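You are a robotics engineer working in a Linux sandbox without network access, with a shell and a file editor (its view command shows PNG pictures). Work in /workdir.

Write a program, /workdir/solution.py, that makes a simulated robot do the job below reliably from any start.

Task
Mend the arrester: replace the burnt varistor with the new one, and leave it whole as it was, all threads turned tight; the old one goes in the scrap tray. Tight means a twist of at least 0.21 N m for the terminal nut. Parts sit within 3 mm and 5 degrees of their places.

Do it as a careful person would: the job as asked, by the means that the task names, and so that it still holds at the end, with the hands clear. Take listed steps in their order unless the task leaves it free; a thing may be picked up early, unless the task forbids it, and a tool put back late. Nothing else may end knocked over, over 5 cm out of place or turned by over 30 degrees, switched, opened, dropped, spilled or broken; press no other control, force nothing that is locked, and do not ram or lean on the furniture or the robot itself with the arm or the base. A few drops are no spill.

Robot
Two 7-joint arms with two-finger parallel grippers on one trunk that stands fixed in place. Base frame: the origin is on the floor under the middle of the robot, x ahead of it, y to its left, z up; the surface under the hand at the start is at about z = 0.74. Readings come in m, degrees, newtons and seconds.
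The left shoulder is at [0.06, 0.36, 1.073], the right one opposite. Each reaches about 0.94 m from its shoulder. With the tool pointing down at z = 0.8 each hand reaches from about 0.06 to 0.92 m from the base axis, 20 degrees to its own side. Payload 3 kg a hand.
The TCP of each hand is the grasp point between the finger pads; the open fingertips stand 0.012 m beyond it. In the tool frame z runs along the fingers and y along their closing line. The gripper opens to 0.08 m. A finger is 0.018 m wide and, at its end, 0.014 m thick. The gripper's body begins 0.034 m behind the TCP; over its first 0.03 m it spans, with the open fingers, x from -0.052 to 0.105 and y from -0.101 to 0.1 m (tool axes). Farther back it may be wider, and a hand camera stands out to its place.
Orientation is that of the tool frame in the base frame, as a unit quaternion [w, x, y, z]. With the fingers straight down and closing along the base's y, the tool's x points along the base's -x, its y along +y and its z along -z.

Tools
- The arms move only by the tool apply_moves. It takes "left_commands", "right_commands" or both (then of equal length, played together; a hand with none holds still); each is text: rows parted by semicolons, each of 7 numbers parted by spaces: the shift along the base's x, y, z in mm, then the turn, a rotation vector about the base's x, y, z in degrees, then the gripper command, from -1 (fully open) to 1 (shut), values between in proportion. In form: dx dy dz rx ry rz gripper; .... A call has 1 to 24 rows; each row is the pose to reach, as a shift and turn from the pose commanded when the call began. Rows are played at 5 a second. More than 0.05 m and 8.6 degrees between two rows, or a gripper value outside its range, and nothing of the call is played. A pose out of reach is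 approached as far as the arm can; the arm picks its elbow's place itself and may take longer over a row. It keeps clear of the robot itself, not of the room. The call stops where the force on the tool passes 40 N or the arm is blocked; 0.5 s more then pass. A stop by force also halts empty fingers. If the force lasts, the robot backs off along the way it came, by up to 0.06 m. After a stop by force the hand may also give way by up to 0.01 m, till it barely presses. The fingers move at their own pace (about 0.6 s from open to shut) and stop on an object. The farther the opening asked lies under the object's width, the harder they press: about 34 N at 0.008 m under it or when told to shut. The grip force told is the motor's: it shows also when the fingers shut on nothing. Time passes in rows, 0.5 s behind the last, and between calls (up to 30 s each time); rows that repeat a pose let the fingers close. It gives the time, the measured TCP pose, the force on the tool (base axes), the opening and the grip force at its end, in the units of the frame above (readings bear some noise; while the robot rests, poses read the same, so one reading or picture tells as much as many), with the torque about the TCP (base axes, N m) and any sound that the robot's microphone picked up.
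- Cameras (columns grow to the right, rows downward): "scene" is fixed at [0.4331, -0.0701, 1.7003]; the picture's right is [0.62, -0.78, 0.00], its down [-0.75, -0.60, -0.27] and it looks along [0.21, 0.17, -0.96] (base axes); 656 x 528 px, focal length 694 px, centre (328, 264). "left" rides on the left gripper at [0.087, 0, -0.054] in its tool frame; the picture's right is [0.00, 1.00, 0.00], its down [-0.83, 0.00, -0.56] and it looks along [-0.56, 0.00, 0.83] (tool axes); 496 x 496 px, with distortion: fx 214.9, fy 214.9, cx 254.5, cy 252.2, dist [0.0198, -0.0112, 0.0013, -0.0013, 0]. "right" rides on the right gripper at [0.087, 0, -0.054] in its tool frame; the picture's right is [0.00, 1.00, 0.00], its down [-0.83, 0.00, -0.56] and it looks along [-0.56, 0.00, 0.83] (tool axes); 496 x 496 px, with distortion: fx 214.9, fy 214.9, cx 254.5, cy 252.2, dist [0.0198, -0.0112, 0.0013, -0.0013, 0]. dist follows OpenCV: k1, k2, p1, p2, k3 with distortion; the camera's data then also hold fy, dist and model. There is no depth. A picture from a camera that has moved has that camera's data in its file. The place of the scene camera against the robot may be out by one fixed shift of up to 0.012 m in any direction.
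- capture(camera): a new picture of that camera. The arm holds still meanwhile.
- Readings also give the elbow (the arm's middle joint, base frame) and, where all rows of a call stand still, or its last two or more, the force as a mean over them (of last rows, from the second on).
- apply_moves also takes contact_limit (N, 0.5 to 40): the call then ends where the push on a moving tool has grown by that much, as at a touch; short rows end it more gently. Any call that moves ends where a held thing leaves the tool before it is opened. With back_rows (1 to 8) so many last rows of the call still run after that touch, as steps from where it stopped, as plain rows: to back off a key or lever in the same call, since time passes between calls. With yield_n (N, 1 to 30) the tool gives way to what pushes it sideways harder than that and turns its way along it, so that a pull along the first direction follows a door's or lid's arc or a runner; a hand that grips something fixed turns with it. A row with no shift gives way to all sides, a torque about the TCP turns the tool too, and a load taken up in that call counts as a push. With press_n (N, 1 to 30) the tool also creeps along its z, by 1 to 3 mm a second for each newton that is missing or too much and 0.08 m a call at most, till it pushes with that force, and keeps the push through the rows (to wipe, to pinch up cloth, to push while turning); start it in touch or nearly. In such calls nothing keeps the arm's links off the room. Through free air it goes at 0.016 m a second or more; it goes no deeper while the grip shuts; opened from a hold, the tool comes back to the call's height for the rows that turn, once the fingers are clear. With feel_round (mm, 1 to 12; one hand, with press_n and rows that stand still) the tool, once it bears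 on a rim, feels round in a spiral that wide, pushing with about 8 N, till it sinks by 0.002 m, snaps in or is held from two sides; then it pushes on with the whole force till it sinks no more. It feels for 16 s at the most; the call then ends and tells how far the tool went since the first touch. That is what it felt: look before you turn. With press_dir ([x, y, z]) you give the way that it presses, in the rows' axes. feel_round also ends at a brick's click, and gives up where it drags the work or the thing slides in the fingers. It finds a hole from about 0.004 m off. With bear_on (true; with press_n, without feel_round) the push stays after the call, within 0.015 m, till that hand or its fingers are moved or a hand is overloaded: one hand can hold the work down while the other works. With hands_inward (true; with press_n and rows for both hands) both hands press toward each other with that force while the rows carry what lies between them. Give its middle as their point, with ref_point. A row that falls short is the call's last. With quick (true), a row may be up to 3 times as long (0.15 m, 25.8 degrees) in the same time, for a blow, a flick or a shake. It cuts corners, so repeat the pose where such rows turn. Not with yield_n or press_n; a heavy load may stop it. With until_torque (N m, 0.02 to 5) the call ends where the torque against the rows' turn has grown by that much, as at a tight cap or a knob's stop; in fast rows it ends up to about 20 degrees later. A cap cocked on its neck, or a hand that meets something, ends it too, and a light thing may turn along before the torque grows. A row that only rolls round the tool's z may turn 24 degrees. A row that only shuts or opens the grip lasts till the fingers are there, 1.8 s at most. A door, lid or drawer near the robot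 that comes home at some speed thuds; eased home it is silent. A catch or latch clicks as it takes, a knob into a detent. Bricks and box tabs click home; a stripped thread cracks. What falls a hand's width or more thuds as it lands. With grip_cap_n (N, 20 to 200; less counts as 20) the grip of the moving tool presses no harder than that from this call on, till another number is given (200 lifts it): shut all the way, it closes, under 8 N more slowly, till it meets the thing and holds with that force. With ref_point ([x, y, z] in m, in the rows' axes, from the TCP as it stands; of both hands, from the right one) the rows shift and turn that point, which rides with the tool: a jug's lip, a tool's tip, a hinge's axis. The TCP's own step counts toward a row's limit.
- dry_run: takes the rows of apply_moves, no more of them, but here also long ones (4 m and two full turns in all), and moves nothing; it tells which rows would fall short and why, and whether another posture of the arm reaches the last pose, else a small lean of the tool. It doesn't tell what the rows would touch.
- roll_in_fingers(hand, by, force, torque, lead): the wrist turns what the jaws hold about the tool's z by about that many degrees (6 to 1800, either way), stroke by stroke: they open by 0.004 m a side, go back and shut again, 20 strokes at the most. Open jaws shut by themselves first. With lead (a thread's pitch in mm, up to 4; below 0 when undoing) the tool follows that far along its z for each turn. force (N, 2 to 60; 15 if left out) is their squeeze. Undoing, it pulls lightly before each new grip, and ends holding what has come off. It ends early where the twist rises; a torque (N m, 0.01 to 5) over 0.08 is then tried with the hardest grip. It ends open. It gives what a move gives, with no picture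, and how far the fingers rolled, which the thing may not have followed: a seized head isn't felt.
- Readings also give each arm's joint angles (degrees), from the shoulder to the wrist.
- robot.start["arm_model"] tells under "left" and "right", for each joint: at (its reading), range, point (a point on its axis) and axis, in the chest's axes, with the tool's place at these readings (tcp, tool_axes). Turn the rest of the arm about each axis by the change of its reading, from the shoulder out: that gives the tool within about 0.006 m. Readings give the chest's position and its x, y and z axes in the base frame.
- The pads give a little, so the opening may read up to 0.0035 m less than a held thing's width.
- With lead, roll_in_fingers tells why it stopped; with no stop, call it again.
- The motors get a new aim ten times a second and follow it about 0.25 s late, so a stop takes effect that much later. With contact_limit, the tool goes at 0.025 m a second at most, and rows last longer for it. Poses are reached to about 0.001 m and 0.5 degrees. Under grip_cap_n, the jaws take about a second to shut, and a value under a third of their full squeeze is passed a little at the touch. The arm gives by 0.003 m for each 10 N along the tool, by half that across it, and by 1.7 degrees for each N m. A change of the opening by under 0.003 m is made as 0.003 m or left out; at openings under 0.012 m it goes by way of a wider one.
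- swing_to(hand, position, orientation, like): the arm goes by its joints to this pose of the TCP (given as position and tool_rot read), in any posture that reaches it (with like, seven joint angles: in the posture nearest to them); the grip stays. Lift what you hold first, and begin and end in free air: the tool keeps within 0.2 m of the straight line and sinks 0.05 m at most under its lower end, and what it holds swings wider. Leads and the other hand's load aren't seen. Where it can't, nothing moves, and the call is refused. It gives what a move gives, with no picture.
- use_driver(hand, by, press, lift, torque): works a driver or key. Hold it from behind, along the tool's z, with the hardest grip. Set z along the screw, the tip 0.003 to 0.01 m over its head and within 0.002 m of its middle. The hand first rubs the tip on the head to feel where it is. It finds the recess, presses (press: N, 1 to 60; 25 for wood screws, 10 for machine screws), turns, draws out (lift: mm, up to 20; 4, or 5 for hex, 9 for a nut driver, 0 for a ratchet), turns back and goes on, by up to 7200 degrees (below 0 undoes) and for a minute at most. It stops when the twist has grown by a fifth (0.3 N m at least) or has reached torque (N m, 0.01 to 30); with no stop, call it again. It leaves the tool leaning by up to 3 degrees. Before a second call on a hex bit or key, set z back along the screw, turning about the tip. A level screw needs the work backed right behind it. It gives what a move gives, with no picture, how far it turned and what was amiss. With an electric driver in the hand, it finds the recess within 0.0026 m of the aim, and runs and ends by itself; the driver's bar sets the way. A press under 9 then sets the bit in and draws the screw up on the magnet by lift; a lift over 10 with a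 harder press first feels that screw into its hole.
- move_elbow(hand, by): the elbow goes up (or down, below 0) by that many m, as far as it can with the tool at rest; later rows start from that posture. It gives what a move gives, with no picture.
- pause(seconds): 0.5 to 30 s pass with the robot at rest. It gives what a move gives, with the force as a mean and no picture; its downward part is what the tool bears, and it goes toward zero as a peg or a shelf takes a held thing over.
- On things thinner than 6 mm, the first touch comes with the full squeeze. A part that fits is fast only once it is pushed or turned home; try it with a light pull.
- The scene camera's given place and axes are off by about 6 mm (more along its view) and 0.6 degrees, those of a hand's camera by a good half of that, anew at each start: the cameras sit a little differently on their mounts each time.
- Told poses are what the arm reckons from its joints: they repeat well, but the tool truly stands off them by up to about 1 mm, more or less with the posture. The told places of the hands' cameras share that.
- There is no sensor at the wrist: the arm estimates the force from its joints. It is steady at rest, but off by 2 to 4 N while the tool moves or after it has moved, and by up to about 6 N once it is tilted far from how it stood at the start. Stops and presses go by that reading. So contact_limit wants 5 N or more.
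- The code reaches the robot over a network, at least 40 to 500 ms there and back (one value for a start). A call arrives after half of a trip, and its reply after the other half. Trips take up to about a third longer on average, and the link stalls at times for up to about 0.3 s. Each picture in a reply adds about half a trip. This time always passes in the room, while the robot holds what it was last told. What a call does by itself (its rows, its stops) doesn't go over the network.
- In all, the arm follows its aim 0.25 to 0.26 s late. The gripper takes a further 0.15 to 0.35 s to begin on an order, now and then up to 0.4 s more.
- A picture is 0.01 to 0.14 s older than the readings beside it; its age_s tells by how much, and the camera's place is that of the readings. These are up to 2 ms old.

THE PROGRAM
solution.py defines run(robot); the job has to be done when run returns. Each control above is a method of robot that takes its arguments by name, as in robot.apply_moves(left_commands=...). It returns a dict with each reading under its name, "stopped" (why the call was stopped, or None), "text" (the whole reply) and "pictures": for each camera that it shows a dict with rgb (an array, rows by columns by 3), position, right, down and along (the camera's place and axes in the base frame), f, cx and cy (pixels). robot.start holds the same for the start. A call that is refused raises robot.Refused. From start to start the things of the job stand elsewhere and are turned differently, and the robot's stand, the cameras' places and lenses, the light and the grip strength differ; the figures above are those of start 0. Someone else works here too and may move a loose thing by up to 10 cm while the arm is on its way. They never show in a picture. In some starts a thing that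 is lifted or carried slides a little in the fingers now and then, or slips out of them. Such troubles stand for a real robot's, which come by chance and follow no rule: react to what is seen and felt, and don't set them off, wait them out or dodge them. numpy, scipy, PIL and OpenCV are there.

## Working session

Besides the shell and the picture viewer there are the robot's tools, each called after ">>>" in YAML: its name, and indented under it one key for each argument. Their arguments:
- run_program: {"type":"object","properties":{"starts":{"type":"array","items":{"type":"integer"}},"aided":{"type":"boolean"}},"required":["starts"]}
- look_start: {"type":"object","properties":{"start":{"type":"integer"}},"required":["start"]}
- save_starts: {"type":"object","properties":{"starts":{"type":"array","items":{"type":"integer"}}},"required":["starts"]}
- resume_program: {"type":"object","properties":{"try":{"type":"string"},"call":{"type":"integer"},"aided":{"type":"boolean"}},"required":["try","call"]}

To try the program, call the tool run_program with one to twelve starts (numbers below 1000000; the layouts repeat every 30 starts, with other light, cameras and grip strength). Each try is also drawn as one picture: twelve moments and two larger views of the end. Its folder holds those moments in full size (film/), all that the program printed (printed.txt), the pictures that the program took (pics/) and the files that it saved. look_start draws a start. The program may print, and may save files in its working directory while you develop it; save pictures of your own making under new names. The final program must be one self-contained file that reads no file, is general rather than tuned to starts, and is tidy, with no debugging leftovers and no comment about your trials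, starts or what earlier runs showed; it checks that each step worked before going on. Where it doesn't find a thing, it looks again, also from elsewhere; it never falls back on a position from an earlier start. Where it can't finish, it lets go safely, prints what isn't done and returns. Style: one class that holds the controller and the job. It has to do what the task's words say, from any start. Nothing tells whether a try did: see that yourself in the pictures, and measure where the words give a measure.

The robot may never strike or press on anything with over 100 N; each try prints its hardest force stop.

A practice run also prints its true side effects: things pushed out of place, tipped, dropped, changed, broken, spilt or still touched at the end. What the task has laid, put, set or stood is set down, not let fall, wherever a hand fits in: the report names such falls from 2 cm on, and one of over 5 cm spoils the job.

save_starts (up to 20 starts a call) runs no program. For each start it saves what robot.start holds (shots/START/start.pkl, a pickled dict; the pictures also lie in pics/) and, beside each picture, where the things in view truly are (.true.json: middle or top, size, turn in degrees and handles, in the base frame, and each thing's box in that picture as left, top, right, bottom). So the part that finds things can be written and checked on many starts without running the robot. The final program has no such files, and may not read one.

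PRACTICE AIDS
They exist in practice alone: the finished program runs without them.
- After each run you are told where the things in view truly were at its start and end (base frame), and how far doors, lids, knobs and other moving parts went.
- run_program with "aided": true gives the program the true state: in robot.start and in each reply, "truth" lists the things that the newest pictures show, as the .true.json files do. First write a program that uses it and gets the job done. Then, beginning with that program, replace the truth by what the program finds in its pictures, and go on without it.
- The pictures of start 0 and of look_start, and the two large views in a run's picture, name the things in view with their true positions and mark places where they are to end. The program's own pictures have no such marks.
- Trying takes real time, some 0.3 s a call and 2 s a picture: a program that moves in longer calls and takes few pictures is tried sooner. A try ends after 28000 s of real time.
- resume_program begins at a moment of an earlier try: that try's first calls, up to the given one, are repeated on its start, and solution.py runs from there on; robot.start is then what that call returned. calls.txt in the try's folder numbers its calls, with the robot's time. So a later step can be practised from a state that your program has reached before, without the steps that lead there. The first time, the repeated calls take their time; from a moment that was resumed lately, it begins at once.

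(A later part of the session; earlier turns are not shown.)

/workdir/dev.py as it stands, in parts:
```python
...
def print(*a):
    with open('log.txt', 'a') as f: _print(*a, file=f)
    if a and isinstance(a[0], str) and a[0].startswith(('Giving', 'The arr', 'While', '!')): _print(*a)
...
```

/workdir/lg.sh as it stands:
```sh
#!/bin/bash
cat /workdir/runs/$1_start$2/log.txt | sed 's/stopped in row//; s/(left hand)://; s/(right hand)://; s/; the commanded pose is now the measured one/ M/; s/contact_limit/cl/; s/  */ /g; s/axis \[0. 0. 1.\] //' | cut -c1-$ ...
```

>>> run_program:
  starts: [2,3,4,5,7,8,10,11]
  aided: true

```text
start 2: the program ran to its end; ended at 439 s after 256 calls; force stops 0; side effects: none; picture: runs/025_start2/film.png
truly, at the start (base frame, m): varistor middle [0.697, 0.149, 0.751], turned 82.0 degrees; arrester housing middle [0.65, -0.07, 0.815], turned -90.0 degrees; terminal nut middle [0.65, -0.07, 0.876], turned -90.0 degrees; scrap tray top [0.547, -0.223, 0.743], turned -97.0 degrees; scrap tray middle [0.547, -0.223, 0.757], turned -97.0 degrees; spark guard middle [0.67, 0.365, 0.824], turned -90.0 degrees; dome nut middle [0.53, 0.33, 0.752], turned -90.0 degrees; tail resistor middle [0.655, -0.47, 0.787], turned -75.0 degrees; blue capacitor middle [0.74, -0.47, 0.787], turned -102.0 degrees; connecting cup middle [0.57, -0.47, 0.757], turned -98.0 degrees; dome nut middle [0.53, 0.405, 0.752], turned -90.0 degrees; leaflet middle [0.896, -0.076, 0.873], turned -82.0 degrees; support insulator middle [0.74, -0.55, 0.787], turned -82.0 degrees; connecting cup middle [0.57, -0.55, 0.757], turned -70.0 degrees; connecting cup middle [0.655, -0.55, 0.757], turned -105.0 degrees
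truly, at the end (base frame, m): arrester housing middle [0.651, -0.07, 0.815], turned -80.0 degrees; terminal nut middle [0.65, -0.07, 0.876], turned 69.0 degrees; burnt varistor middle [0.536, -0.236, 0.754], turned 170.0 degrees; scrap tray top [0.547, -0.223, 0.743], turned -97.0 degrees; spark guard middle [0.67, 0.365, 0.824], turned -90.0 degrees; connecting cup middle [0.57, -0.47, 0.757], turned -98.0 degrees; connecting cup middle [0.57, -0.55, 0.757], turned -70.0 degrees; tail resistor middle [0.655, -0.47, 0.787], turned -75.0 degrees; connecting cup middle [0.57, -0.63, 0.757], turned -90.0 degrees
The arrester is mended.

start 3: the program ran to its end; ended at 503 s after 261 calls; force stops 1, the hardest at 40 N; side effects: none; picture: runs/025_start3/film.png
truly, at the start (base frame, m): varistor middle [0.585, 0.133, 0.751], turned 119.0 degrees; arrester housing middle [0.7, 0.18, 0.815], turned -90.0 degrees; terminal nut middle [0.7, 0.18, 0.876], turned -90.0 degrees; scrap tray top [0.699, -0.037, 0.743], turned -79.0 degrees; connecting cup middle [0.62, -0.22, 0.757], turned -98.0 degrees; scrap tray middle [0.699, -0.037, 0.757], turned -79.0 degrees
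truly, at the end (base frame, m): arrester housing middle [0.7, 0.18, 0.815], turned -90.0 degrees; terminal nut middle [0.7, 0.18, 0.876], turned 98.0 degrees; burnt varistor middle [0.703, -0.036, 0.754], turned -19.0 degrees; scrap tray top [0.699, -0.037, 0.743], turned -79.0 degrees; dome nut middle [0.58, 0.58, 0.752], turned -90.0 degrees; connecting cup middle [0.62, -0.38, 0.757], turned -90.0 degrees
The arrester is mended.

start 4: the program ran to its end; ended at 457 s after 262 calls; force stops 0; side effects: none; picture: runs/025_start4/film.png
truly, at the start (base frame, m): varistor middle [0.643, 0.128, 0.751], turned 102.0 degrees; arrester housing middle [0.6, -0.02, 0.815], turned -90.0 degrees; terminal nut middle [0.6, -0.02, 0.876], turned -90.0 degrees; scrap tray top [0.565, -0.225, 0.743], turned -82.0 degrees; scrap tray middle [0.565, -0.225, 0.757], turned -82.0 degrees; tail resistor middle [0.605, -0.42, 0.787], turned -75.0 degrees; spark guard middle [0.62, 0.415, 0.824], turned -90.0 degrees; blue capacitor middle [0.69, -0.42, 0.787], turned -102.0 degrees; connecting cup middle [0.52, -0.42, 0.757], turned -98.0 degrees; dome nut middle [0.48, 0.38, 0.752], turned -90.0 degrees
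truly, at the end (base frame, m): arrester housing middle [0.6, -0.02, 0.815], turned -90.0 degrees; terminal nut middle [0.6, -0.02, 0.876], turned 138.0 degrees; burnt varistor middle [0.556, -0.233, 0.754], turned -120.0 degrees; scrap tray top [0.566, -0.225, 0.743], turned -82.0 degrees; spark guard middle [0.62, 0.415, 0.824], turned -90.0 degrees; dome nut middle [0.48, 0.455, 0.752], turned -90.0 degrees; dome nut middle [0.48, 0.38, 0.752], turned -90.0 degrees; connecting cup middle [0.52, -0.42, 0.757], turned -98.0 degrees; connecting cup middle [0.52, -0.5, 0.757], turned -70.0 degrees; tail resistor middle [0.605, -0.42, 0.787], turned -75.0 degrees; connecting cup middle [0.52, -0.58, 0.757], turned -90.0 degrees; connecting cup middle [0.605, -0.5, 0.757], turned -105.0 degrees; connecting cup middle [0.605, -0.58, 0.757], turned -80.0 degrees; blue capacitor middle [0.69, -0.42, 0.787], turned -102.0 degrees; support insulator middle [0.69, -0.5, 0.787], turned -82.0 degrees
The arrester is mended.

start 5: the program ran to its end; ended at 425 s after 259 calls; force stops 0; side effects: none; picture: runs/025_start5/film.png
truly, at the start (base frame, m): varistor middle [0.725, 0.24, 0.751], turned -155.0 degrees; arrester housing middle [0.7, 0.13, 0.815], turned -90.0 degrees; terminal nut middle [0.7, 0.13, 0.876], turned -90.0 degrees; scrap tray top [0.651, -0.088, 0.743], turned -99.0 degrees; scrap tray middle [0.651, -0.088, 0.757], turned -99.0 degrees; connecting cup middle [0.62, -0.27, 0.757], turned -98.0 degrees; tail resistor middle [0.705, -0.27, 0.787], turned -75.0 degrees; dome nut middle [0.58, 0.53, 0.752], turned -90.0 degrees; spark guard middle [0.72, 0.565, 0.824], turned -90.0 degrees; connecting cup middle [0.62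, -0.35, 0.757], turned -70.0 degrees; dome nut middle [0.58, 0.605, 0.752], turned -90.0 degrees; blue capacitor middle [0.79, -0.27, 0.787], turned -102.0 degrees; connecting cup middle [0.705, -0.35, 0.757], turned -105.0 degrees
truly, at the end (base frame, m): arrester housing middle [0.701, 0.13, 0.815], turned -130.0 degrees; terminal nut middle [0.7, 0.13, 0.876], turned 108.0 degrees; burnt varistor middle [0.666, -0.097, 0.754], turned -150.0 degrees; scrap tray top [0.652, -0.087, 0.743], turned -99.0 degrees; dome nut middle [0.58, 0.53, 0.752], turned -90.0 degrees; connecting cup middle [0.62, -0.43, 0.757], turned -90.0 degrees; connecting cup middle [0.62, -0.35, 0.757], turned -70.0 degrees
The arrester is mended.

start 7: the program ran to its end; ended at 481 s after 263 calls; force stops 0; side effects: none; picture: runs/025_start7/film.png
truly, at the start (base frame, m): varistor middle [0.551, 0.124, 0.751], turned -71.0 degrees; arrester housing middle [0.5, -0.02, 0.815], turned -90.0 degrees; terminal nut middle [0.5, -0.02, 0.876], turned -90.0 degrees; scrap tray top [0.423, -0.168, 0.743], turned -104.0 degrees; tail resistor middle [0.505, -0.42, 0.787], turned -75.0 degrees; blue capacitor middle [0.59, -0.42, 0.787], turned -102.0 degrees; spark guard middle [0.52, 0.415, 0.824], turned -90.0 degrees; leaflet middle [0.745, -0.131, 0.873], turned -81.0 degrees; support insulator middle [0.59, -0.5, 0.787], turned -82.0 degrees; scrap tray middle [0.423, -0.168, 0.757], turned -104.0 degrees; connecting cup middle [0.42, -0.42, 0.757], turned -98.0 degrees; connecting cup middle [0.505, -0.5, 0.757], turned -105.0 degrees; dome nut middle [0.38, 0.38, 0.752], turned -90.0 degrees; connecting cup middle [0.42, -0.5, 0.757], turned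 -70.0 degrees
truly, at the end (base frame, m): arrester housing middle [0.5, -0.02, 0.815], turned -90.0 degrees; terminal nut middle [0.5, -0.02, 0.876], turned 99.0 degrees; burnt varistor middle [0.409, -0.172, 0.754], turned -80.0 degrees; scrap tray top [0.423, -0.168, 0.743], turned -104.0 degrees; spark guard middle [0.52, 0.415, 0.824], turned -90.0 degrees; tail resistor middle [0.505, -0.42, 0.787], turned -75.0 degrees; connecting cup middle [0.42, -0.42, 0.757], turned -98.0 degrees; connecting cup middle [0.42, -0.5, 0.757], turned -70.0 degrees; dome nut middle [0.38, 0.38, 0.752], turned -90.0 degrees; connecting cup middle [0.505, -0.5, 0.757], turned -105.0 degrees; blue capacitor middle [0.59, -0.42, 0.787], turned -102.0 degrees; support insulator middle [0.59, -0.5, 0.787], turned -82.0 degrees; connecting cup middle [0.42, -0.58, 0.757], turned -90.0 degrees; connecting cup middle [0.505, -0.58, 0.757], turned -80.0 degrees; yellow capacitor middle [0.59, -0.58, 0.787], turned -95.0 degrees
The arrester is mended.

start 8: the program ran to its end; ended at 437 s after 258 calls; force stops 0; side effects: none; picture: runs/025_start8/film.png
truly, at the start (base frame, m): varistor middle [0.541, 0.219, 0.751], turned 78.0 degrees; arrester housing middle [0.65, 0.13, 0.815], turned -90.0 degrees; terminal nut middle [0.65, 0.13, 0.876], turned -90.0 degrees; scrap tray top [0.673, -0.061, 0.743], turned -104.0 degrees; scrap tray middle [0.673, -0.061, 0.757], turned -104.0 degrees; tail resistor middle [0.655, -0.27, 0.787], turned -75.0 degrees; connecting cup middle [0.57, -0.27, 0.757], turned -98.0 degrees; blue capacitor middle [0.74, -0.27, 0.787], turned -102.0 degrees
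truly, at the end (base frame, m): arrester housing middle [0.65, 0.13, 0.815], turned -90.0 degrees; terminal nut middle [0.65, 0.13, 0.876], turned 71.0 degrees; burnt varistor middle [0.67, -0.056, 0.754], turned -170.0 degrees; scrap tray top [0.674, -0.061, 0.743], turned -104.0 degrees; dome nut middle [0.53, 0.53, 0.752], turned -90.0 degrees; connecting cup middle [0.57, -0.43, 0.757], turned -90.0 degrees; spark guard middle [0.67, 0.565, 0.824], turned -90.0 degrees; connecting cup middle [0.57, -0.35, 0.757], turned -70.0 degrees; connecting cup middle [0.57, -0.27, 0.757], turned -98.0 degrees; connecting cup middle [0.655, -0.43, 0.757], turned -80.0 degrees
The arrester is mended.

start 10: the program ran to its end; ended at 429 s after 260 calls; force stops 0; side effects: none; picture: runs/025_start10/film.png
truly, at the start (base frame, m): varistor middle [0.538, 0.207, 0.751], turned -99.0 degrees; arrester housing middle [0.7, 0.13, 0.815], turned -90.0 degrees; terminal nut middle [0.7, 0.13, 0.876], turned -90.0 degrees; scrap tray top [0.621, -0.087, 0.743], turned -95.0 degrees; scrap tray middle [0.621, -0.087, 0.757], turned -95.0 degrees; tail resistor middle [0.705, -0.27, 0.787], turned -75.0 degrees; dome nut middle [0.58, 0.53, 0.752], turned -90.0 degrees; connecting cup middle [0.62, -0.27, 0.757], turned -98.0 degrees
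truly, at the end (base frame, m): arrester housing middle [0.7, 0.129, 0.815], turned -90.0 degrees; terminal nut middle [0.7, 0.13, 0.876], turned -112.0 degrees; burnt varistor middle [0.617, -0.084, 0.754], turned -170.0 degrees; scrap tray top [0.622, -0.087, 0.743], turned -95.0 degrees; dome nut middle [0.58, 0.53, 0.752], turned -90.0 degrees; connecting cup middle [0.62, -0.43, 0.757], turned -90.0 degrees; dome nut middle [0.58, 0.605, 0.752], turned -90.0 degrees; connecting cup middle [0.62, -0.35, 0.757], turned -70.0 degrees; spark guard middle [0.72, 0.565, 0.824], turned -90.0 degrees
The arrester is mended.

start 11: the program ran to its end; ended at 506 s after 268 calls; force stops 0; side effects: none; picture: runs/025_start11/film.png
truly, at the start (base frame, m): varistor middle [0.608, 0.146, 0.751], turned 50.0 degrees; arrester housing middle [0.65, 0.03, 0.815], turned -90.0 degrees; terminal nut middle [0.65, 0.03, 0.876], turned -90.0 degrees; scrap tray top [0.599, -0.157, 0.743], turned -121.0 degrees; scrap tray middle [0.599, -0.157, 0.757], turned -121.0 degrees; spark guard middle [0.67, 0.465, 0.824], turned -90.0 degrees; dome nut middle [0.53, 0.43, 0.752], turned -90.0 degrees; tail resistor middle [0.655, -0.37, 0.787], turned -75.0 degrees; connecting cup middle [0.57, -0.37, 0.757], turned -98.0 degrees; leaflet middle [0.899, 0.065, 0.873], turned -82.0 degrees; blue capacitor middle [0.74, -0.37, 0.787], turned -102.0 degrees; dome nut middle [0.53, 0.505, 0.752], turned -90.0 degrees
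truly, at the end (base frame, m): arrester housing middle [0.65, 0.029, 0.815], turned -90.0 degrees; terminal nut middle [0.65, 0.03, 0.876], turned 87.0 degrees; burnt varistor middle [0.605, -0.157, 0.754], turned -60.0 degrees; scrap tray top [0.599, -0.157, 0.743], turned -121.0 degrees; dome nut middle [0.53, 0.43, 0.752], turned -90.0 degrees; spark guard middle [0.67, 0.465, 0.824], turned -90.0 degrees; connecting cup middle [0.57, -0.45, 0.757], turned -70.0 degrees; connecting cup middle [0.57, -0.37, 0.757], turned -98.0 degrees; connecting cup middle [0.57, -0.53, 0.757], turned -90.0 degrees; tail resistor middle [0.655, -0.37, 0.787], turned -75.0 degrees; connecting cup middle [0.655, -0.45, 0.757], turned -105.0 degrees
The arrester is mended.
```

```bash
cd /workdir; cat > sm.sh <<'E'
#!/bin/bash
# one-line summaries of a run's logs
for d in /workdir/runs/$1_start*; do python - $d <<'P'
import sys,re
t=open(sys.argv[1]+'/log.txt').read()
tw=[float(x) for x in re.findall(r'twist (-?[\d.]+)',t)]
y0=re.findall(r'start thread \[(-?[\d.]+)',t); y1=re.findall(r'twist \S+ \[(-?[\d.]+)',t)
sc=[float(x) for x in re.findall(r'(?:measure|on rod)#.*score ([\d.]+)',t)]
print(sys.argv[1].split('start')[-1],'cal',re.findall(r"examine#.*?', ([\d.]+),",t)[:1],'twist',[round(a-b,2) for a,b in zip(tw[::2],tw[1::2])],'dyaw',(float(y1[-1])-float(y0[-1]))%360 if y0 and y1 else None,
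 'minscore',min(sc or [0]),'feel',t.count('feel_round'),'slid',t.count('SLID'),'rooms',[int(float(x)) for x in re.findall(r'room (-?[\d.]+)',t)],re.findall(r'Trying again: the (.*)\.',t))
P
done
E
chmod +x sm.sh; ./sm.sh 025; ./lg.sh 025 3 220 | grep -B3 -A1 "passed its"
```

```text
10 cal ['0.81'] twist [0.33] dyaw 108.0 minscore 0.66 feel 0 slid 0 rooms [33, 59, 30, 8, 8, 32, 31, 55, 42] []
11 cal ['0.77'] twist [0.3] dyaw 97.0 minscore 0.69 feel 0 slid 0 rooms [26, 64, 21, 8, 8, 23, 34, 63, 29] ['varistor slipped out of the fingers']
2 cal ['0.86'] twist [0.39] dyaw 109.0 minscore 0.62 feel 0 slid 1 rooms [37, 47, 32, 8, 8, 28, 29, 49, 33] []
3 cal ['0.77'] twist [0.36] dyaw 109.0 minscore 0.7 feel 0 slid 0 rooms [33, 57, 28, 8, 8, 8, 22, 32, 70, 33] []
4 cal ['0.84'] twist [0.38] dyaw 109.0 minscore 0.78 feel 0 slid 0 rooms [25, 52, 18, 8, 8, 35, 16, 64, 39] []
5 cal ['0.8'] twist [0.32] dyaw 108.0 minscore 0.75 feel 0 slid 0 rooms [26, 54, 35, 8, 8, 14, 35, 53, 33] []
7 cal ['0.8'] twist [0.24] dyaw 109.0 minscore 0.69 feel 0 slid 0 rooms [26, 62, 18, 8, 8, 35, 24, 50, 44] []
8 cal ['0.71'] twist [0.31] dyaw 110.0 minscore 0.61 feel 0 slid 0 rooms [33, 53, 29, 8, 8, 35, 27, 53, 44] []
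[113 226s] tray#12 False False [0.699, -0.037, 0.757]
[113 226s] rest at [699. -37. 771. 39. 0. 0.] room 8.0
[115 228s] rest at [702. -33. 771. 39. 0. 0.] room 8.0
[117 234s] play {'cl': 7} [702.1 -33.4 770.7 39.4 0. -0.1] F [0.5, 0.8, 0.6] gap 0.0289 12 the force on the tool passed its limit at 40 N (the readings are from after the stop) M
[121 238s] sighting#14 burnt varistor [ 0.71 -0.03] 0.95 err [ 7.5 6.5 -4. ] tilt 0 yaw -19
```

```bash
cd /workdir && ./lg.sh 025 11 200 | tail -70
```

```text
[7 10s] sighting#3 nut [0.65 0.03] 0.93 err [ -0.3 0.3 -126. ] tilt 0 yaw -90
[18 24s] examine#7 left nut [649.9 30.6 876. ] [('0/0', 0.77, 617)] err [-0.1 0.6 0. ] tilt 0 yaw -90
[18 24s] sighting#7 new varistor [0.61 0.14] 0.97 err [ 2.6 -1.6 -1. ] tilt 0 yaw 50
[18 24s] == carry nut arrester -> table
[24 41s] play {'cl': 7} [650.1 30.9 882.2 65.7 -0.2 -0.1] F [-1.5, -0.4, -1.3] gap 0.0309 3 touch; line
[30 54s] play {'cl': 7} [649.7 30.1 883.7 65.9 -0.1 0.1] F [-0.6, -1.5, -0.9] gap 0.0312 3 touch; line
[36 67s] play {'cl': 7} [649.9 30.5 884.8 65.9 -0.3 0.1] F [-1.9, -1.9, -0.2] gap 0.0309 3 touch; line
[42 79s] play {'cl': 7} [650. 30.5 886.1 65.7 -0.3 0.1] F [-1.4, -1.0, 0.5] gap 0.0315 3 touch; line
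[48 92s] play {'cl': 7} [650.1 30.5 887.3 65.8 -0.2 0. ] F [-2.1, -1.8, -0.7] gap 0.0313 3 touch; line
[54 105s] play {'cl': 7} [649.8 30. 888.8 65.9 -0.3 0.2] F [-0.7, -2.1, 0.1] gap 0.0309 3 touch; line
[60 118s] play {'cl': 7} [650.1 30.5 889.6 66. -0.3 0.1] F [-1.6, -1.8, 0.3] gap 0.0311 3 touch; line
[67 132s] rest at [ 690. 160. 754. -134. 0. 0.] room 26.0
[72 146s] play {'cl': 7} [ 690.4 159.6 753.9 -134.3 0.1 0. ] F [-1.5, -0.8, 0.9] gap 0.0311 13 touch; line
[75 149s] measure#8 nut True [690.7 159.6 749. ] 0/148 score 0.81 err [0.7 0.6 0. ] tilt 0 yaw 150
[75 149s] == carry housing arrester -> table
[81 161s] grasp left housing [ 649.9 30.7 858. -134.3 0. 0. ] gap 0.0469 N 31.6
[82 164s] rest at [520. -10. 834. -14. 0. 0.] room 64.0
[86 175s] play {'cl': 7} [520.4 -10.3 834.7 -14.4 -0.1 0. ] F [0.6, -0.6, -2.1] gap 0.0471 13 touch; line
[89 178s] measure#9 housing True [521. -10.4 791.5] 0/173 score 0.76 err [-0. 0.6 0.5] tilt 0 yaw 30
[92 182s] == carry varistor arrester -> table
[96 190s] grasp left varistor [649.9 30.6 854. -14.3 -0. 0. ] gap 0.0296 N 32.4
[97 191s] play {} [650.2 30.8 911.2 -14.4 -0.1 0. ] F [-0.5, -2.7, -1.2] gap 0.0 4 the held thing left the tool M
Trying again: the varistor slipped out of the fingers.
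[100 194s] on rod#11 varistor -0.6 score 0.87 err [-0.1 0.6 0. ] tilt 0 yaw -98
[100 194s] == carry varistor arrester -> table
[104 202s] grasp left varistor [649.7 30.7 853.4 -14.4 -0. 0. ] gap 0.0298 N 32.1
[105 203s] rest at [530. 120. 756. -44. 0. 0.] room 21.0
[109 212s] play {'cl': 7} [530.9 120.3 755.2 -44.6 0.1 -0. ] F [-0.4, -0.9, 0.1] gap 0.0298 13 touch; line
[112 215s] measure#12 varistor True [529.5 120.5 751. ] 0/-30 score 0.87 err [-0.5 0.5 0. ] tilt 0 yaw -128
[112 215s] == carry burnt varistor arrester -> tray
[117 225s] grasp left burnt varistor [650. 30.5 843.5 -44.5 0.1 0. ] gap 0.029 N 32.0
[118 227s] rest at [ 601. -153. 771. -14. 0. 0.] room 8.0
[122 232s] rest at [ 605. -157. 771. -14. 0. 0.] room 8.0
[124 237s] play {'cl': 7} [ 605.4 -157.6 770.8 -14.5 -0.2 0. ] F [-2.2, 0.3, -0.8] gap 0.029 13 touch; line
[128 241s] sighting#14 burnt varistor [ 0.61 -0.16] 0.97 err [ 8.8 -2.3 -4. ] tilt 0 yaw -60
[128 241s] == carry new varistor table -> arrester
[129 243s] grip [ 611. 144. 756. -114. 0. 0.] then 0 room 23.0
[133 251s] measure#15 new varistor True [608.3 147.1 751. ] 0/0 score 0.79 err [0.3 1.1 0. ] tilt 0 yaw 50
[136 256s] measure#16 new varistor True [608.3 146.7 751. ] 0/0 score 0.71 err [0.3 0.7 0. ] tilt 0 yaw 50
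[137 259s] grasp left new varistor [ 608.3 147.1 756. -114.4 -0. 0. ] gap 0.0298 N 31.9
[142 269s] play {'cl': 7} [ 650.4 31.2 876. -114.3 0.3 0. ] F [0.5, -0.6, -0.9] gap 0.0298 3 touch; line
[147 276s] on rod#17 new varistor -0.8 score 0.82 err [-0.1 0.6 0. ] tilt 0 yaw 50
[147 276s] == carry varistor table -> arrester
[148 279s] grip [530. 121. 756. -74. 0. 0.] then 0 room 34.0
[152 284s] measure#18 varistor True [529.5 120.6 751. ] 0/-30 score 0.83 err [-0.5 0.6 0. ] tilt 0 yaw -128
[154 288s] measure#19 varistor True [529.6 120.6 751. ] 0/-30 score 0.75 err [-0.4 0.6 0. ] tilt 0 yaw -128
[155 290s] grasp left varistor [529.4 120.3 756. -74.4 0. 0. ] gap 0.0296 N 31.5
[163 306s] on rod#20 varistor -0.2 score 0.77 err [-0.1 0.6 0. ] tilt 0 yaw -129
[163 306s] == carry housing table -> arrester
[164 308s] grip [521. -10. 834. -14. 0. 0.] then 0 room 63.0
[168 313s] measure#21 housing True [521. -10.7 791.5] 0/173 score 0.75 err [0. 0.3 0.5] tilt 0 yaw 30
[170 317s] measure#22 housing True [520.9 -10.8 791.5] 0/173 score 0.69 err [-0.1 0.2 0.5] tilt 0 yaw 30
[171 321s] grasp left housing [520.9 -10.5 834. -14.4 0.1 -0. ] gap 0.0471 N 31.8
[181 345s] on rod#23 housing -0.4 score 0.73 err [-0.1 1.6 0.5] tilt 0 yaw -90
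[181 345s] == carry nut table -> arrester
[182 348s] grip [ 691. 160. 754. -134. 0. 0.] then 0 room 29.0
[185 352s] measure#24 nut True [690.4 159.9 749. ] 0/148 score 0.79 err [0.4 0.9 0. ] tilt 0 yaw 150
[187 355s] measure#25 nut True [690.7 160.1 749. ] 0/148 score 0.71 err [0.7 1.1 0. ] tilt 0 yaw 150
[189 358s] grasp left nut [ 690.7 160.3 753.8 -134.4 -0.1 0. ] gap 0.0311 N 31.5
[193 370s] start thread [-10.0]
[194 373s] play {'cl': 7} [650.1 30.8 889.6 65.6 0.3 -0.1] F [-0.6, -1.4, 1.2] gap 0.0309 12 touch; line
[195 377s] play {'press_n': 5} [ 649.6 30.6 888. -214.2 0.2 -0.2] F [-1.1, -0.9, 3.2] gap 0.0309 
[196 379s] play {'cl': 7} [ 649.6 30.6 888. -214.1 0.2 -0.2] F [-1.1, -0.8, 1.1] gap 0.0309 3 touch; line
[246 478s] twist 0.402 [87.0]
[264 498s] twist 0.098 [87.0]
[267 500s] on rod#26 nut -0.7 score 0.71 err [-0.1 0.6 0. ] tilt 0 yaw 87
The arrester is mended.
```

```bash
cd /workdir && sed -n 1,420p core.py
```

```text
"""Mends the surge arrester.

The nut, the housing and the varistors over the burnt one are parked on the mat, the burnt one goes
into the scrap tray, and the arrester is built up again with the new varistor. All places come from
the hand cameras: colours give the rough place, a fit of each part's outline the exact one.

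A pose is [x, y, z, yaw, tilt, roll] in m and degrees; with all angles zero the fingers point down.
A LookupError means that a step has to be tried again, a RuntimeError that the job has to be given up.
"""
from functools import lru_cache
from types import SimpleNamespace

import cv2
import numpy as np
from scipy.ndimage import distance_transform_edt, map_coordinates
from scipy.optimize import least_squares
from scipy.spatial.distance import cdist
from scipy.spatial.transform import Rotation

TABLE, PLATE_TOP, TRAY_FLOOR, TRAY_RIM, ROD_TOP, ROOM_TOP = 0.74, 0.751, 0.743, 0.775, 0.8762, 1.02
HOUSING_SEAT, STACK_FOOT, NUT_SEAT = 0.764, 0.772, 0.867
LOWEST_GRIP = ROD_TOP - 0.0327
PITCH, TIGHT, OPENING = 0.0015, 0.21, 0.019
WRIST_RANGE, TILT_RANGE = np.array([-185.0, 95.0]), (-35.0, 55.0)

UP, LEVEL, DOWN = np.array([0.0, 0.0, 1.0]), np.eye(3), np.diag([-1.0, 1.0, -1.0])
RING = np.stack([np.cos(np.arange(48) * np.pi / 24), np.sin(np.arange(48) * np.pi / 24)], 1)
CORNERS = np.array([[1.0, 1.0], [-1.0, 1.0], [-1.0, -1.0], [1.0, -1.0]])
CELL = 0.0025
CELLS = np.dstack(np.meshgrid(np.arange(0.15, 1.05, CELL), np.arange(-0.5, 0.6, CELL), indexing='ij'))
MAT_HUE = np.array([-0.26, 0.25])


def turned(vector):
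    return Rotation.from_rotvec(vector).as_matrix()


def ring(z, radius, at=(0.0, 0.0)):
    return np.c_[RING * radius + at, np.full(len(RING), z)]


def body(points, rims=()):
    """A convex piece of a model; rims are (points, side) of edges on its upper (1) or lower (-1) face."""
    return SimpleNamespace(points=points, rims=rims, low=points[:, 2].min(), high=points[:, 2].max())


def lathed(profile, rims=()):
    """A convex round piece from its (z, radius) profile and the (z, radius, side) of its rims."""
    return body(np.vstack([ring(z, r) for z, r in profile]), [(ring(z, r), side) for z, r, side in rims])


def project(view, points):
    local = (np.asarray(points) - view.position) @ view.axes
    depth = np.maximum(local[..., 2], 1e-3)
    x, y = np.clip(local[..., 0] / depth, -1.9, 1.9), np.clip(local[..., 1] / depth, -1.9, 1.9)
    k1, k2, p1, p2, k3 = view.dist
    r = np.minimum(x * x + y * y, 3.0)
    gain = 1 + r * (k1 + r * (k2 + r * k3))
    return np.stack([x * gain + 2 * p1 * x * y + p2 * (r + 2 * x * x),
                     y * gain + p1 * (r + 2 * y * y) + 2 * p2 * x * y], -1) * view.focal + view.centre


def altered(thing, **changes):
    return SimpleNamespace(**{**vars(thing), **changes})


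def corrected(view, change):
    """The view with its camera shifted and turned by six numbers in its own axes."""
    return altered(view, position=view.position + view.axes @ change[:3], axes=view.axes @ turned(change[3:]))


def fill(mask, pixels, grow=0):
    hull = np.round(cv2.convexHull(np.float32(pixels)) * 16).astype(np.int32)
    cv2.fillConvexPoly(mask, hull, 1, cv2.LINE_8, 4)
    if grow:
        cv2.polylines(mask, [hull], True, 1, 2 * grow, cv2.LINE_8, 4)
    return mask


def sampled(image, pixels):
    return map_coordinates(image, [pixels[..., 1], pixels[..., 0]], order=1, mode='nearest')


def outline(view, model, origin, axes):
    """Points (model frame) along the visible edges of a model, with their normals in the picture."""
    eye = (view.position - origin) @ axes
    covered = view.hidden.copy()
    points, normals = [np.zeros((0, 3))], [np.zeros((0, 2))]
    for piece in sorted(model, key=lambda b: max(b.low - eye[2], eye[2] - b.high)):
        pixels = project(view, piece.points @ axes.T + origin)
        hull = cv2.convexHull(np.float32(pixels), returnPoints=False)[:, 0]
        loops = [piece.points[hull]] + [rim for rim, side in piece.rims if (eye[2] - rim[0, 2]) * side > 0.01]
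        for loop in loops:
            loop = np.vstack([loop, loop[:1]])
            steps = np.diff(project(view, loop @ axes.T + origin), axis=0)
            lengths = np.linalg.norm(steps, axis=1) + 1e-9
            ends = np.r_[0, np.cumsum(lengths)]
            along = np.linspace(0, ends[-1], int(np.clip(ends[-1] / 2.5, 12, 160)), endpoint=False)
            k = np.minimum(np.searchsorted(ends, along, 'right') - 1, len(steps) - 1)
            spots = loop[k] + (loop[k + 1] - loop[k]) * ((along - ends[k]) / lengths[k])[:, None]
            at = project(view, spots @ axes.T + origin)
            seen = (at > 3).all(1) & (at < np.array(covered.shape[::-1]) - 4).all(1)
            seen &= sampled(covered, at) == 0
            points.append(spots[seen])
            normals.append((steps[k][:, ::-1] * [1, -1] / lengths[k, None])[seen])
        fill(covered, pixels, 1)
    return np.vstack(points), np.vstack(normals)


def edges_near(view, pixels, normals, reach):
    """For each point the offset of the clearest edge along its normal, and that edge's strength."""
    offsets = np.arange(-reach - 1.5, reach + 1.6, 0.5)
    lines = pixels[:, None, None] + normals[:, None, None] * offsets[None, :, None, None] \
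        + (normals[:, ::-1] * [1, -1])[:, None, None] * np.array([-1.0, 0.0, 1.0])[None, None, :, None]
    colour = np.stack([sampled(view.rgb[..., c], lines).mean(2) for c in range(3)], -1)
    slope = np.linalg.norm(colour[:, 4:] - colour[:, :-4], axis=2)
    slope /= np.sqrt(colour[:, 2:-2].mean(2) + 0.05)
    before, here, after = slope[:, :-2], slope[:, 1:-1], slope[:, 2:]
    offsets = offsets[3:-3]
    merit = np.sqrt(here) * ((here >= before) & (here > after)) * np.exp(-0.5 * (offsets / reach) ** 2)
    k, rows = merit.argmax(1), np.arange(len(pixels))
    a, b, c = before[rows, k], here[rows, k], after[rows, k]
    return offsets[k] + 0.25 * (a - c) / np.minimum(a - 2 * b + c, -1e-6), b * (merit[rows, k] > 0)


def align(setting, spread, reaches=(5, 4, 3, 2, 2)):
    """Fits models to the edges in pictures.

    setting(numbers) lists (view, model, origin, axes); spread says how far each number may stray
    from zero. Returns the numbers and, for each point of the outline, whether it lies on an edge.
    """
    spread = np.asarray(spread, float)
    free = np.flatnonzero(spread)
    numbers = np.zeros(len(spread))
    for reach in reaches:
        found = []
        for view, model, origin, axes in setting(numbers):
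            points, normals = outline(view, model, origin, axes)
            pixels = project(view, points @ axes.T + origin)
            offset, strength = edges_near(view, pixels, normals, reach)
            found.append((points, normals, (pixels * normals).sum(1) + np.clip(offset, -reach, reach), strength))
        strength = np.concatenate([f[3] for f in found])
        if len(strength) < 10:
            return numbers, np.zeros(1, bool)

        def misfit(trial):
            return np.concatenate([(project(view, points @ axes.T + origin) * normals).sum(1) - target
                                   for (view, _, origin, axes), (points, normals, target, _)
                                   in zip(setting(trial), found)])

        error, slopes = misfit(numbers), []
        for i in free:
            slopes.append((misfit(numbers + np.eye(len(spread))[i] * 1e-5) - error) / 1e-5)
        slopes, step = np.stack(slopes, 1), np.zeros(len(free))
        clear = np.clip((strength - 0.04) / 0.1, 0, 1)
        for width in np.geomspace(reach, 0.3 * reach, 5):
            weight = clear / (1 + ((error + slopes @ step) / width) ** 2) ** 2
            step = np.linalg.solve(slopes.T * weight @ slopes + np.diag(spread[free] ** -2.0),
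                                   -slopes.T * weight @ error - numbers[free] / spread[free] ** 2)
        numbers[free] += step
    return numbers, (np.abs(error + slopes @ step) < 0.9) & (strength > 0.07)


def hand_mask(view, position, axes, gap):
    """Where the hand's own fingers and body stand in its camera's picture."""
    mask = np.zeros(view.rgb.shape[:2], np.uint8)
    pad = [(0, .012), (.012, .012), (0, -.006), (.016, -.004)]
    shank = [(0, -.006), (.016, -.002), (.029, -.019), (.029, -.036), (.004, -.036)]
    for shape, half in (pad, .009), (shank, .011):
        for side in -1, 1:
            corners = [(x, side * (gap / 2 + y), z) for y, z in shape for x in (-half, half)]
            fill(mask, project(view, np.array(corners) @ axes.T + position), 3)
    mask[int(project(view, axes @ [.02, 0, -.034] + position)[1]) - 8:] = 1
    return mask


def colour_keys(rgb):
    """Sorts the pixels by hue, with the mat as the reference for the colour cast."""
    level = np.log(cv2.GaussianBlur(rgb, (0, 0), 1.0) + 0.02)
    hue = level[..., ::2] - level[..., 1:2]
    mat = np.linalg.norm(hue - MAT_HUE, axis=2) < 0.15
    if mat.mean() > 0.03:
        hue += MAT_HUE - np.median(hue[mat], axis=0)
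    red, blue = hue[..., 0], hue[..., 1]
    keys = {'mat': (blue > 0.13) & (blue - red > 0.3) & (blue + red > -0.2), 'red': (red > 0.5) & (blue > -0.35),
            'green': (red < -0.15) & (blue + red < -0.2), 'gold': (blue < -0.25) & (red > -0.1) & (red < 0.5)}
    keys['grey'] = ~np.any(list(keys.values()), axis=0)
    return keys


def masked(view, things):
    """The view with these convex things, each given by its points, marked as hiding what lies behind."""
    hidden = view.hidden.copy()
    for points in things:
        fill(hidden, project(view, points), 2)
    return altered(view, hidden=hidden)


def news(view, earlier):
    """The view with its colours kept only where it differs from an earlier one from the same place."""
    now, then = (np.log(cv2.GaussianBlur(v.rgb, (0, 0), 1.0) + 0.05) for v in (view, earlier))
    now -= np.median(now - then, axis=(0, 1))
    differs = np.maximum(now - cv2.dilate(then, np.ones((5, 5))), cv2.erode(then, np.ones((5, 5))) - now).max(2) > 0.1
    return altered(view, keys={colour: key & differs for colour, key in view.keys.items()})


def from_above(views, colours, z):
    """Per cell of the level z: the share of the views that show one of these colours, and how many see it."""
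    cells = np.dstack([CELLS, np.full(CELLS.shape[:2], z)])
    shown, seen = np.zeros((2, *CELLS.shape[:2]), np.float32)
    for view in views:
        pixels = np.float32(project(view, cells))
        clear = cv2.remap(1 - view.hidden, pixels, None, cv2.INTER_NEAREST)
        key = np.float32(np.any([view.keys[colour] for colour in colours], axis=0))
        shown += cv2.remap(key, pixels, None, cv2.INTER_LINEAR) * clear
        seen += clear
    return shown / np.maximum(seen, 1), seen


def around(plan, inner, outer):
    """The mean of a plan over a ring about each cell; unseen cells count little, and as zero."""
    share, seen = plan
    steps = np.arange(-int(outer / CELL), int(outer / CELL) + 1) * CELL
    distance = np.hypot(*np.meshgrid(steps, steps))
    kernel, weight = np.float32((distance >= inner) & (distance <= outer)), np.float32(np.maximum(seen, 0.2))
    return cv2.filter2D(share * weight, -1, kernel) / cv2.filter2D(weight, -1, kernel)


def near(xy, radius):
    return np.linalg.norm(CELLS - xy[:2], axis=2) < radius


def depth_within(area):
    """For each cell how far it lies within an area; negative outside it."""
    return (distance_transform_edt(area) - distance_transform_edt(~area)) * CELL


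def tool_axes(pose):
    return Rotation.from_euler('ZYX', pose[3:], degrees=True).as_matrix() @ DOWN


def upright(xy, z, yaw):
    return np.array([xy[0], xy[1], z, yaw, 0.0, 0.0])


def heading(vector):
    return np.degrees(np.arctan2(vector[1], vector[0]))


def rectangle(centre, yaw, half):
    return SimpleNamespace(centre=np.array(centre), axes=turned(UP * np.radians(yaw)), half=np.array(half))


def outside(shape, points):
    """How far points lie outside a level rectangle; negative within it."""
    return (np.abs((points[..., :2] - shape.centre) @ shape.axes[:2, :2]) - shape.half).max(-1)


@lru_cache
def hand_points(gap):
    """Points on the fingers, the gripper's body, its camera and its flange (tool frame)."""
    slabs = [(-.009, .009, gap / 2, gap / 2 + .015, .012), (-.011, .011, gap / 2 + .012, gap / 2 + .029, -.012),
             (-.028, .028, .012, .101, -.034), (-.052, .094, 0, .024, -.045), (-.052, .105, 0, .024, -.06),
             (-.028, .028, .03, .101, -.09)]
    points = [(x, side * y, z) for x0, x1, y0, y1, z in slabs for side in (-1, 1)
              for x in np.linspace(x0, x1, 2 + int((x1 - x0) / .014))
              for y in np.linspace(y0, y1, 2 + int((y1 - y0) / .014))]
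    return np.vstack([points] + [ring(z, .05)[::3] for z in (-.1, -.14, -.18, -.22, -.26)])


def shifted(model, z):
    return [body(piece.points + UP * z, [(rim + UP * z, side) for rim, side in piece.rims]) for piece in model]


def new_part(name, seat):
    """A part's shape, colours and grip, and where it is.

    seat is the height of its foot on the arrester, hold that of the grip over its foot, and tilt the
    hand's tilt for setting it down. While it is held, foot and axes are given in the tool's frame.
    """
    if name == 'nut':
        model = [lathed([(0, .011), (.0033, .011)], [(0, .011, -1), (0, .0055, -1)]),
                 lathed([(.0033, .0156), (.0151, .0156), (.0163, .0125), (.018, .005)],
                        [(.0033, .0156, -1), (.0151, .0156, 1)])]
        kind = dict(radius=.0156, height=.018, width=.031, hold=.0138, colours=['gold'], mark='gold')
    elif name == 'housing':
        model = [lathed([(0, .0215), (.0075, .0215)])]
        model += [lathed([(z, .033), (z + .001, .033), (z + .014, .0215)]) for z in .0075 + .019 * np.arange(4)]
        model += [lathed([(.08, .0235), (.1015, .0235), (.103, .022)], [(.103, .0051, 1)])]
        kind = dict(radius=.033, height=.103, width=.047, hold=.094, colours=['grey'], mark='grey')
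    else:
        rims = [(z, radius, side) for z, side in ((0, -1), (.022, 1)) for radius in (.015, .0055)]
        model = [lathed([(0, .015), (.022, .015)], rims)]
        mark = 'grey' if 'burnt' in name else 'green'
        kind = dict(radius=.015, height=.022, width=.03, hold=.016, colours=['grey', mark], mark=mark)
    return SimpleNamespace(name=name, seat=seat, model=model, points=np.vstack([piece.points for piece in model]),
                           reversible='varistor' in name, scrap='burnt' in name, place='lost', foot=np.zeros(3),
                           axes=LEVEL, tilt=0.0, wrong_spots=[], **kind)


def plate_model():
    bolts = [(ring(PLATE_TOP + .001, .0056, at), 1) for at in CORNERS * .044]
    return [body(np.vstack([np.c_[CORNERS * .055, np.full(4, z)] for z in (TABLE, PLATE_TOP)]), bolts)]


def middle(part):
    return part.foot + part.axes[:, 2] * part.height / 2


def surface(part):
    return part.points @ part.axes.T + part.foot


def attitudes(part):
    """The ways in which a part can rest on level ground: upright, on its side and upside down."""
    headings = np.radians(np.arange(0, 180 if part.reversible else 360, 20))
    lying = [turned(UP * angle) @ turned([0, np.pi / 2, 0]) for angle in headings]
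    return [LEVEL] + lying + ([] if part.reversible else [DOWN])


def footing(part, axes, xy, ground):
    """Where the foot of a part is when the part rests on the ground with its middle over xy."""
    return np.r_[xy - axes[:2, 2] * part.height / 2, ground - (part.points @ axes[2]).min()]


def colour_fit(views, part, foot, axes):
    """How well the colours inside the outline of a part at this pose are the part's own, 0 to 1."""
    own, marks = [], []
    for view in views:
        inside = np.zeros_like(view.hidden)
        for piece in part.model:
            fill(inside, project(view, piece.points @ axes.T + foot))
        inside = inside > view.hidden
        own.extend(np.any([view.keys[colour][inside] for colour in part.colours], axis=0))
        marks.extend(view.keys[part.mark][inside])
    return min(np.mean(own) / 0.6, np.mean(marks) / 0.08, 1.0) if len(own) > 30 else 0.0


def match(views, part, foot, axes, spread, reaches=(5, 4, 3, 2, 2), surroundings=()):
    """Fits a part's outline near a pose.

    spread says how far it may shift and turn and, with six more numbers, how far the camera may.
    The score is the share of the outline that is borne out, the merit also counts its length.
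    """
    def placed(numbers):
        turn, half = turned(numbers[3:6]), axes[:, 2] * part.height / 2
        return foot + numbers[:3] + half - turn @ half, turn @ axes

    def setting(numbers):
        return [(corrected(view, numbers[6:]), [*part.model, *surroundings], *placed(numbers)) for view in views]

    numbers, hits = align(setting, np.r_[spread, np.zeros(12 - len(spread))], reaches)
    score = hits.mean() * colour_fit([corrected(view, numbers[6:]) for view in views], part, *placed(numbers))
    foot, axes = placed(numbers)
    return SimpleNamespace(score=score, merit=(score - 0.45) * len(hits), foot=foot, axes=axes, camera=numbers[6:])


def tilts_and_turns(part, yaw):
    """The tilts at which a hand can take a part, each with no turn or one that brings it nearer to upright."""
    top, (least, most) = part.axes[:, 2], TILT_RANGE
    lean = np.degrees(np.arctan2(-top @ turned(UP * np.radians(yaw))[:, 0], top[2]))
    errors = [(lean - goal + 180) % 360 - 180 for goal in ([0] if abs(lean) < 105 else [90, -90])]
    turns = [0.0] + [np.clip(error, -90, 90) for error in errors if 8 < abs(error) < 105 and not part.scrap]
    tilts = [tilt for tilt in (0.0, -20.0, 20.0, least, most) if part.hold < 0.03 or abs(lean + tilt) < 100]
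    return [(tilt, turn) for tilt in tilts for turn in turns if least <= tilt + turn <= most]


def grip_pose(part, yaw, tilt, turn):
    """Where the hand takes a loose part, so that the fingers clear the ground before and after turning it."""
    point, spin = part.foot + part.axes[:, 2] * part.hold, turned(UP * np.radians(yaw))
    later_up = spin @ turned([0, -np.radians(turn), 0]) @ UP
    for up, angle in [(UP, tilt), (later_up, tilt + turn)] * 3:
        point = point + up * max((0.019 if angle else 0.0138) + (surface(part) @ up).min() - point @ up, 0)
    return np.r_[point, yaw, tilt, 0.0]


class Mender:
    def __init__(self, robot):
        self.robot, self.state = robot, robot.start
        self.arms = [self.new_arm('left', 1), self.new_arm('right', -1)]
        self.main = self.arms[0]
        self.nut, self.housing = new_part('nut', NUT_SEAT), new_part('housing', HOUSING_SEAT)
        self.spare = new_part('new varistor', None)
        self.parts = [self.nut, self.housing, self.spare]
        self.axis = self.plate = self.tray = self.first_survey = self.first_views = None
        self.mat = self.room = np.full(CELLS.shape[:2], -1.0)
        self.blocked_spots = []
        self.undone = ['open the arrester', 'scrap the burnt varistor', 'fit the new varistor',
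                       'close the arrester', 'tighten the nut']

    def new_arm(self, side, sign):
        arm = SimpleNamespace(side=side, sign=sign, shoulder=np.array([0.06, 0.36 * sign, 1.073]),
                              grip=-1.0, held=None, calibrated=False)
        arm.aim = self.measured(arm, 0.0)
        picture, axes = self.state['pictures'][side], tool_axes(arm.aim)
        told = Rotation.from_matrix(np.transpose([picture['right'], picture['down'], picture['along']]))
        arm.mount = SimpleNamespace(position=(picture['position'] - arm.aim[:3]) @ axes,
                                    axes=axes.T @ told.as_matrix())
        return arm

    # Moving

    def measured(self, arm, near_yaw):
        w, x, y, z = self.state[arm.side + '_tool_rot']
        angles = (Rotation.from_quat([x, y, z, w]) * Rotation.from_matrix(DOWN)).as_euler('ZYX', degrees=True)
        angles[0] += 360 * round((near_yaw - angles[0]) / 360)
        return np.r_[self.state[arm.side + '_position'], angles]

    def height(self, arm):
        return self.state[arm.side + '_position'][2]

    def gap(self, arm):
        return self.state[arm.side + '_finger_gap']

    def commands(self, arm, rows):
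        return {arm.side + '_commands': ';'.join(' '.join(f'{n:.2f}' for n in [*row, arm.grip]) for row in rows)}

    def rows_to(self, arm, poses):
        turns = Rotation.from_matrix([tool_axes(pose) @ tool_axes(arm.aim).T for pose in poses])
        return np.c_[(poses[:, :3] - arm.aim[:3]) * 1000, turns.as_rotvec(degrees=True)]
```

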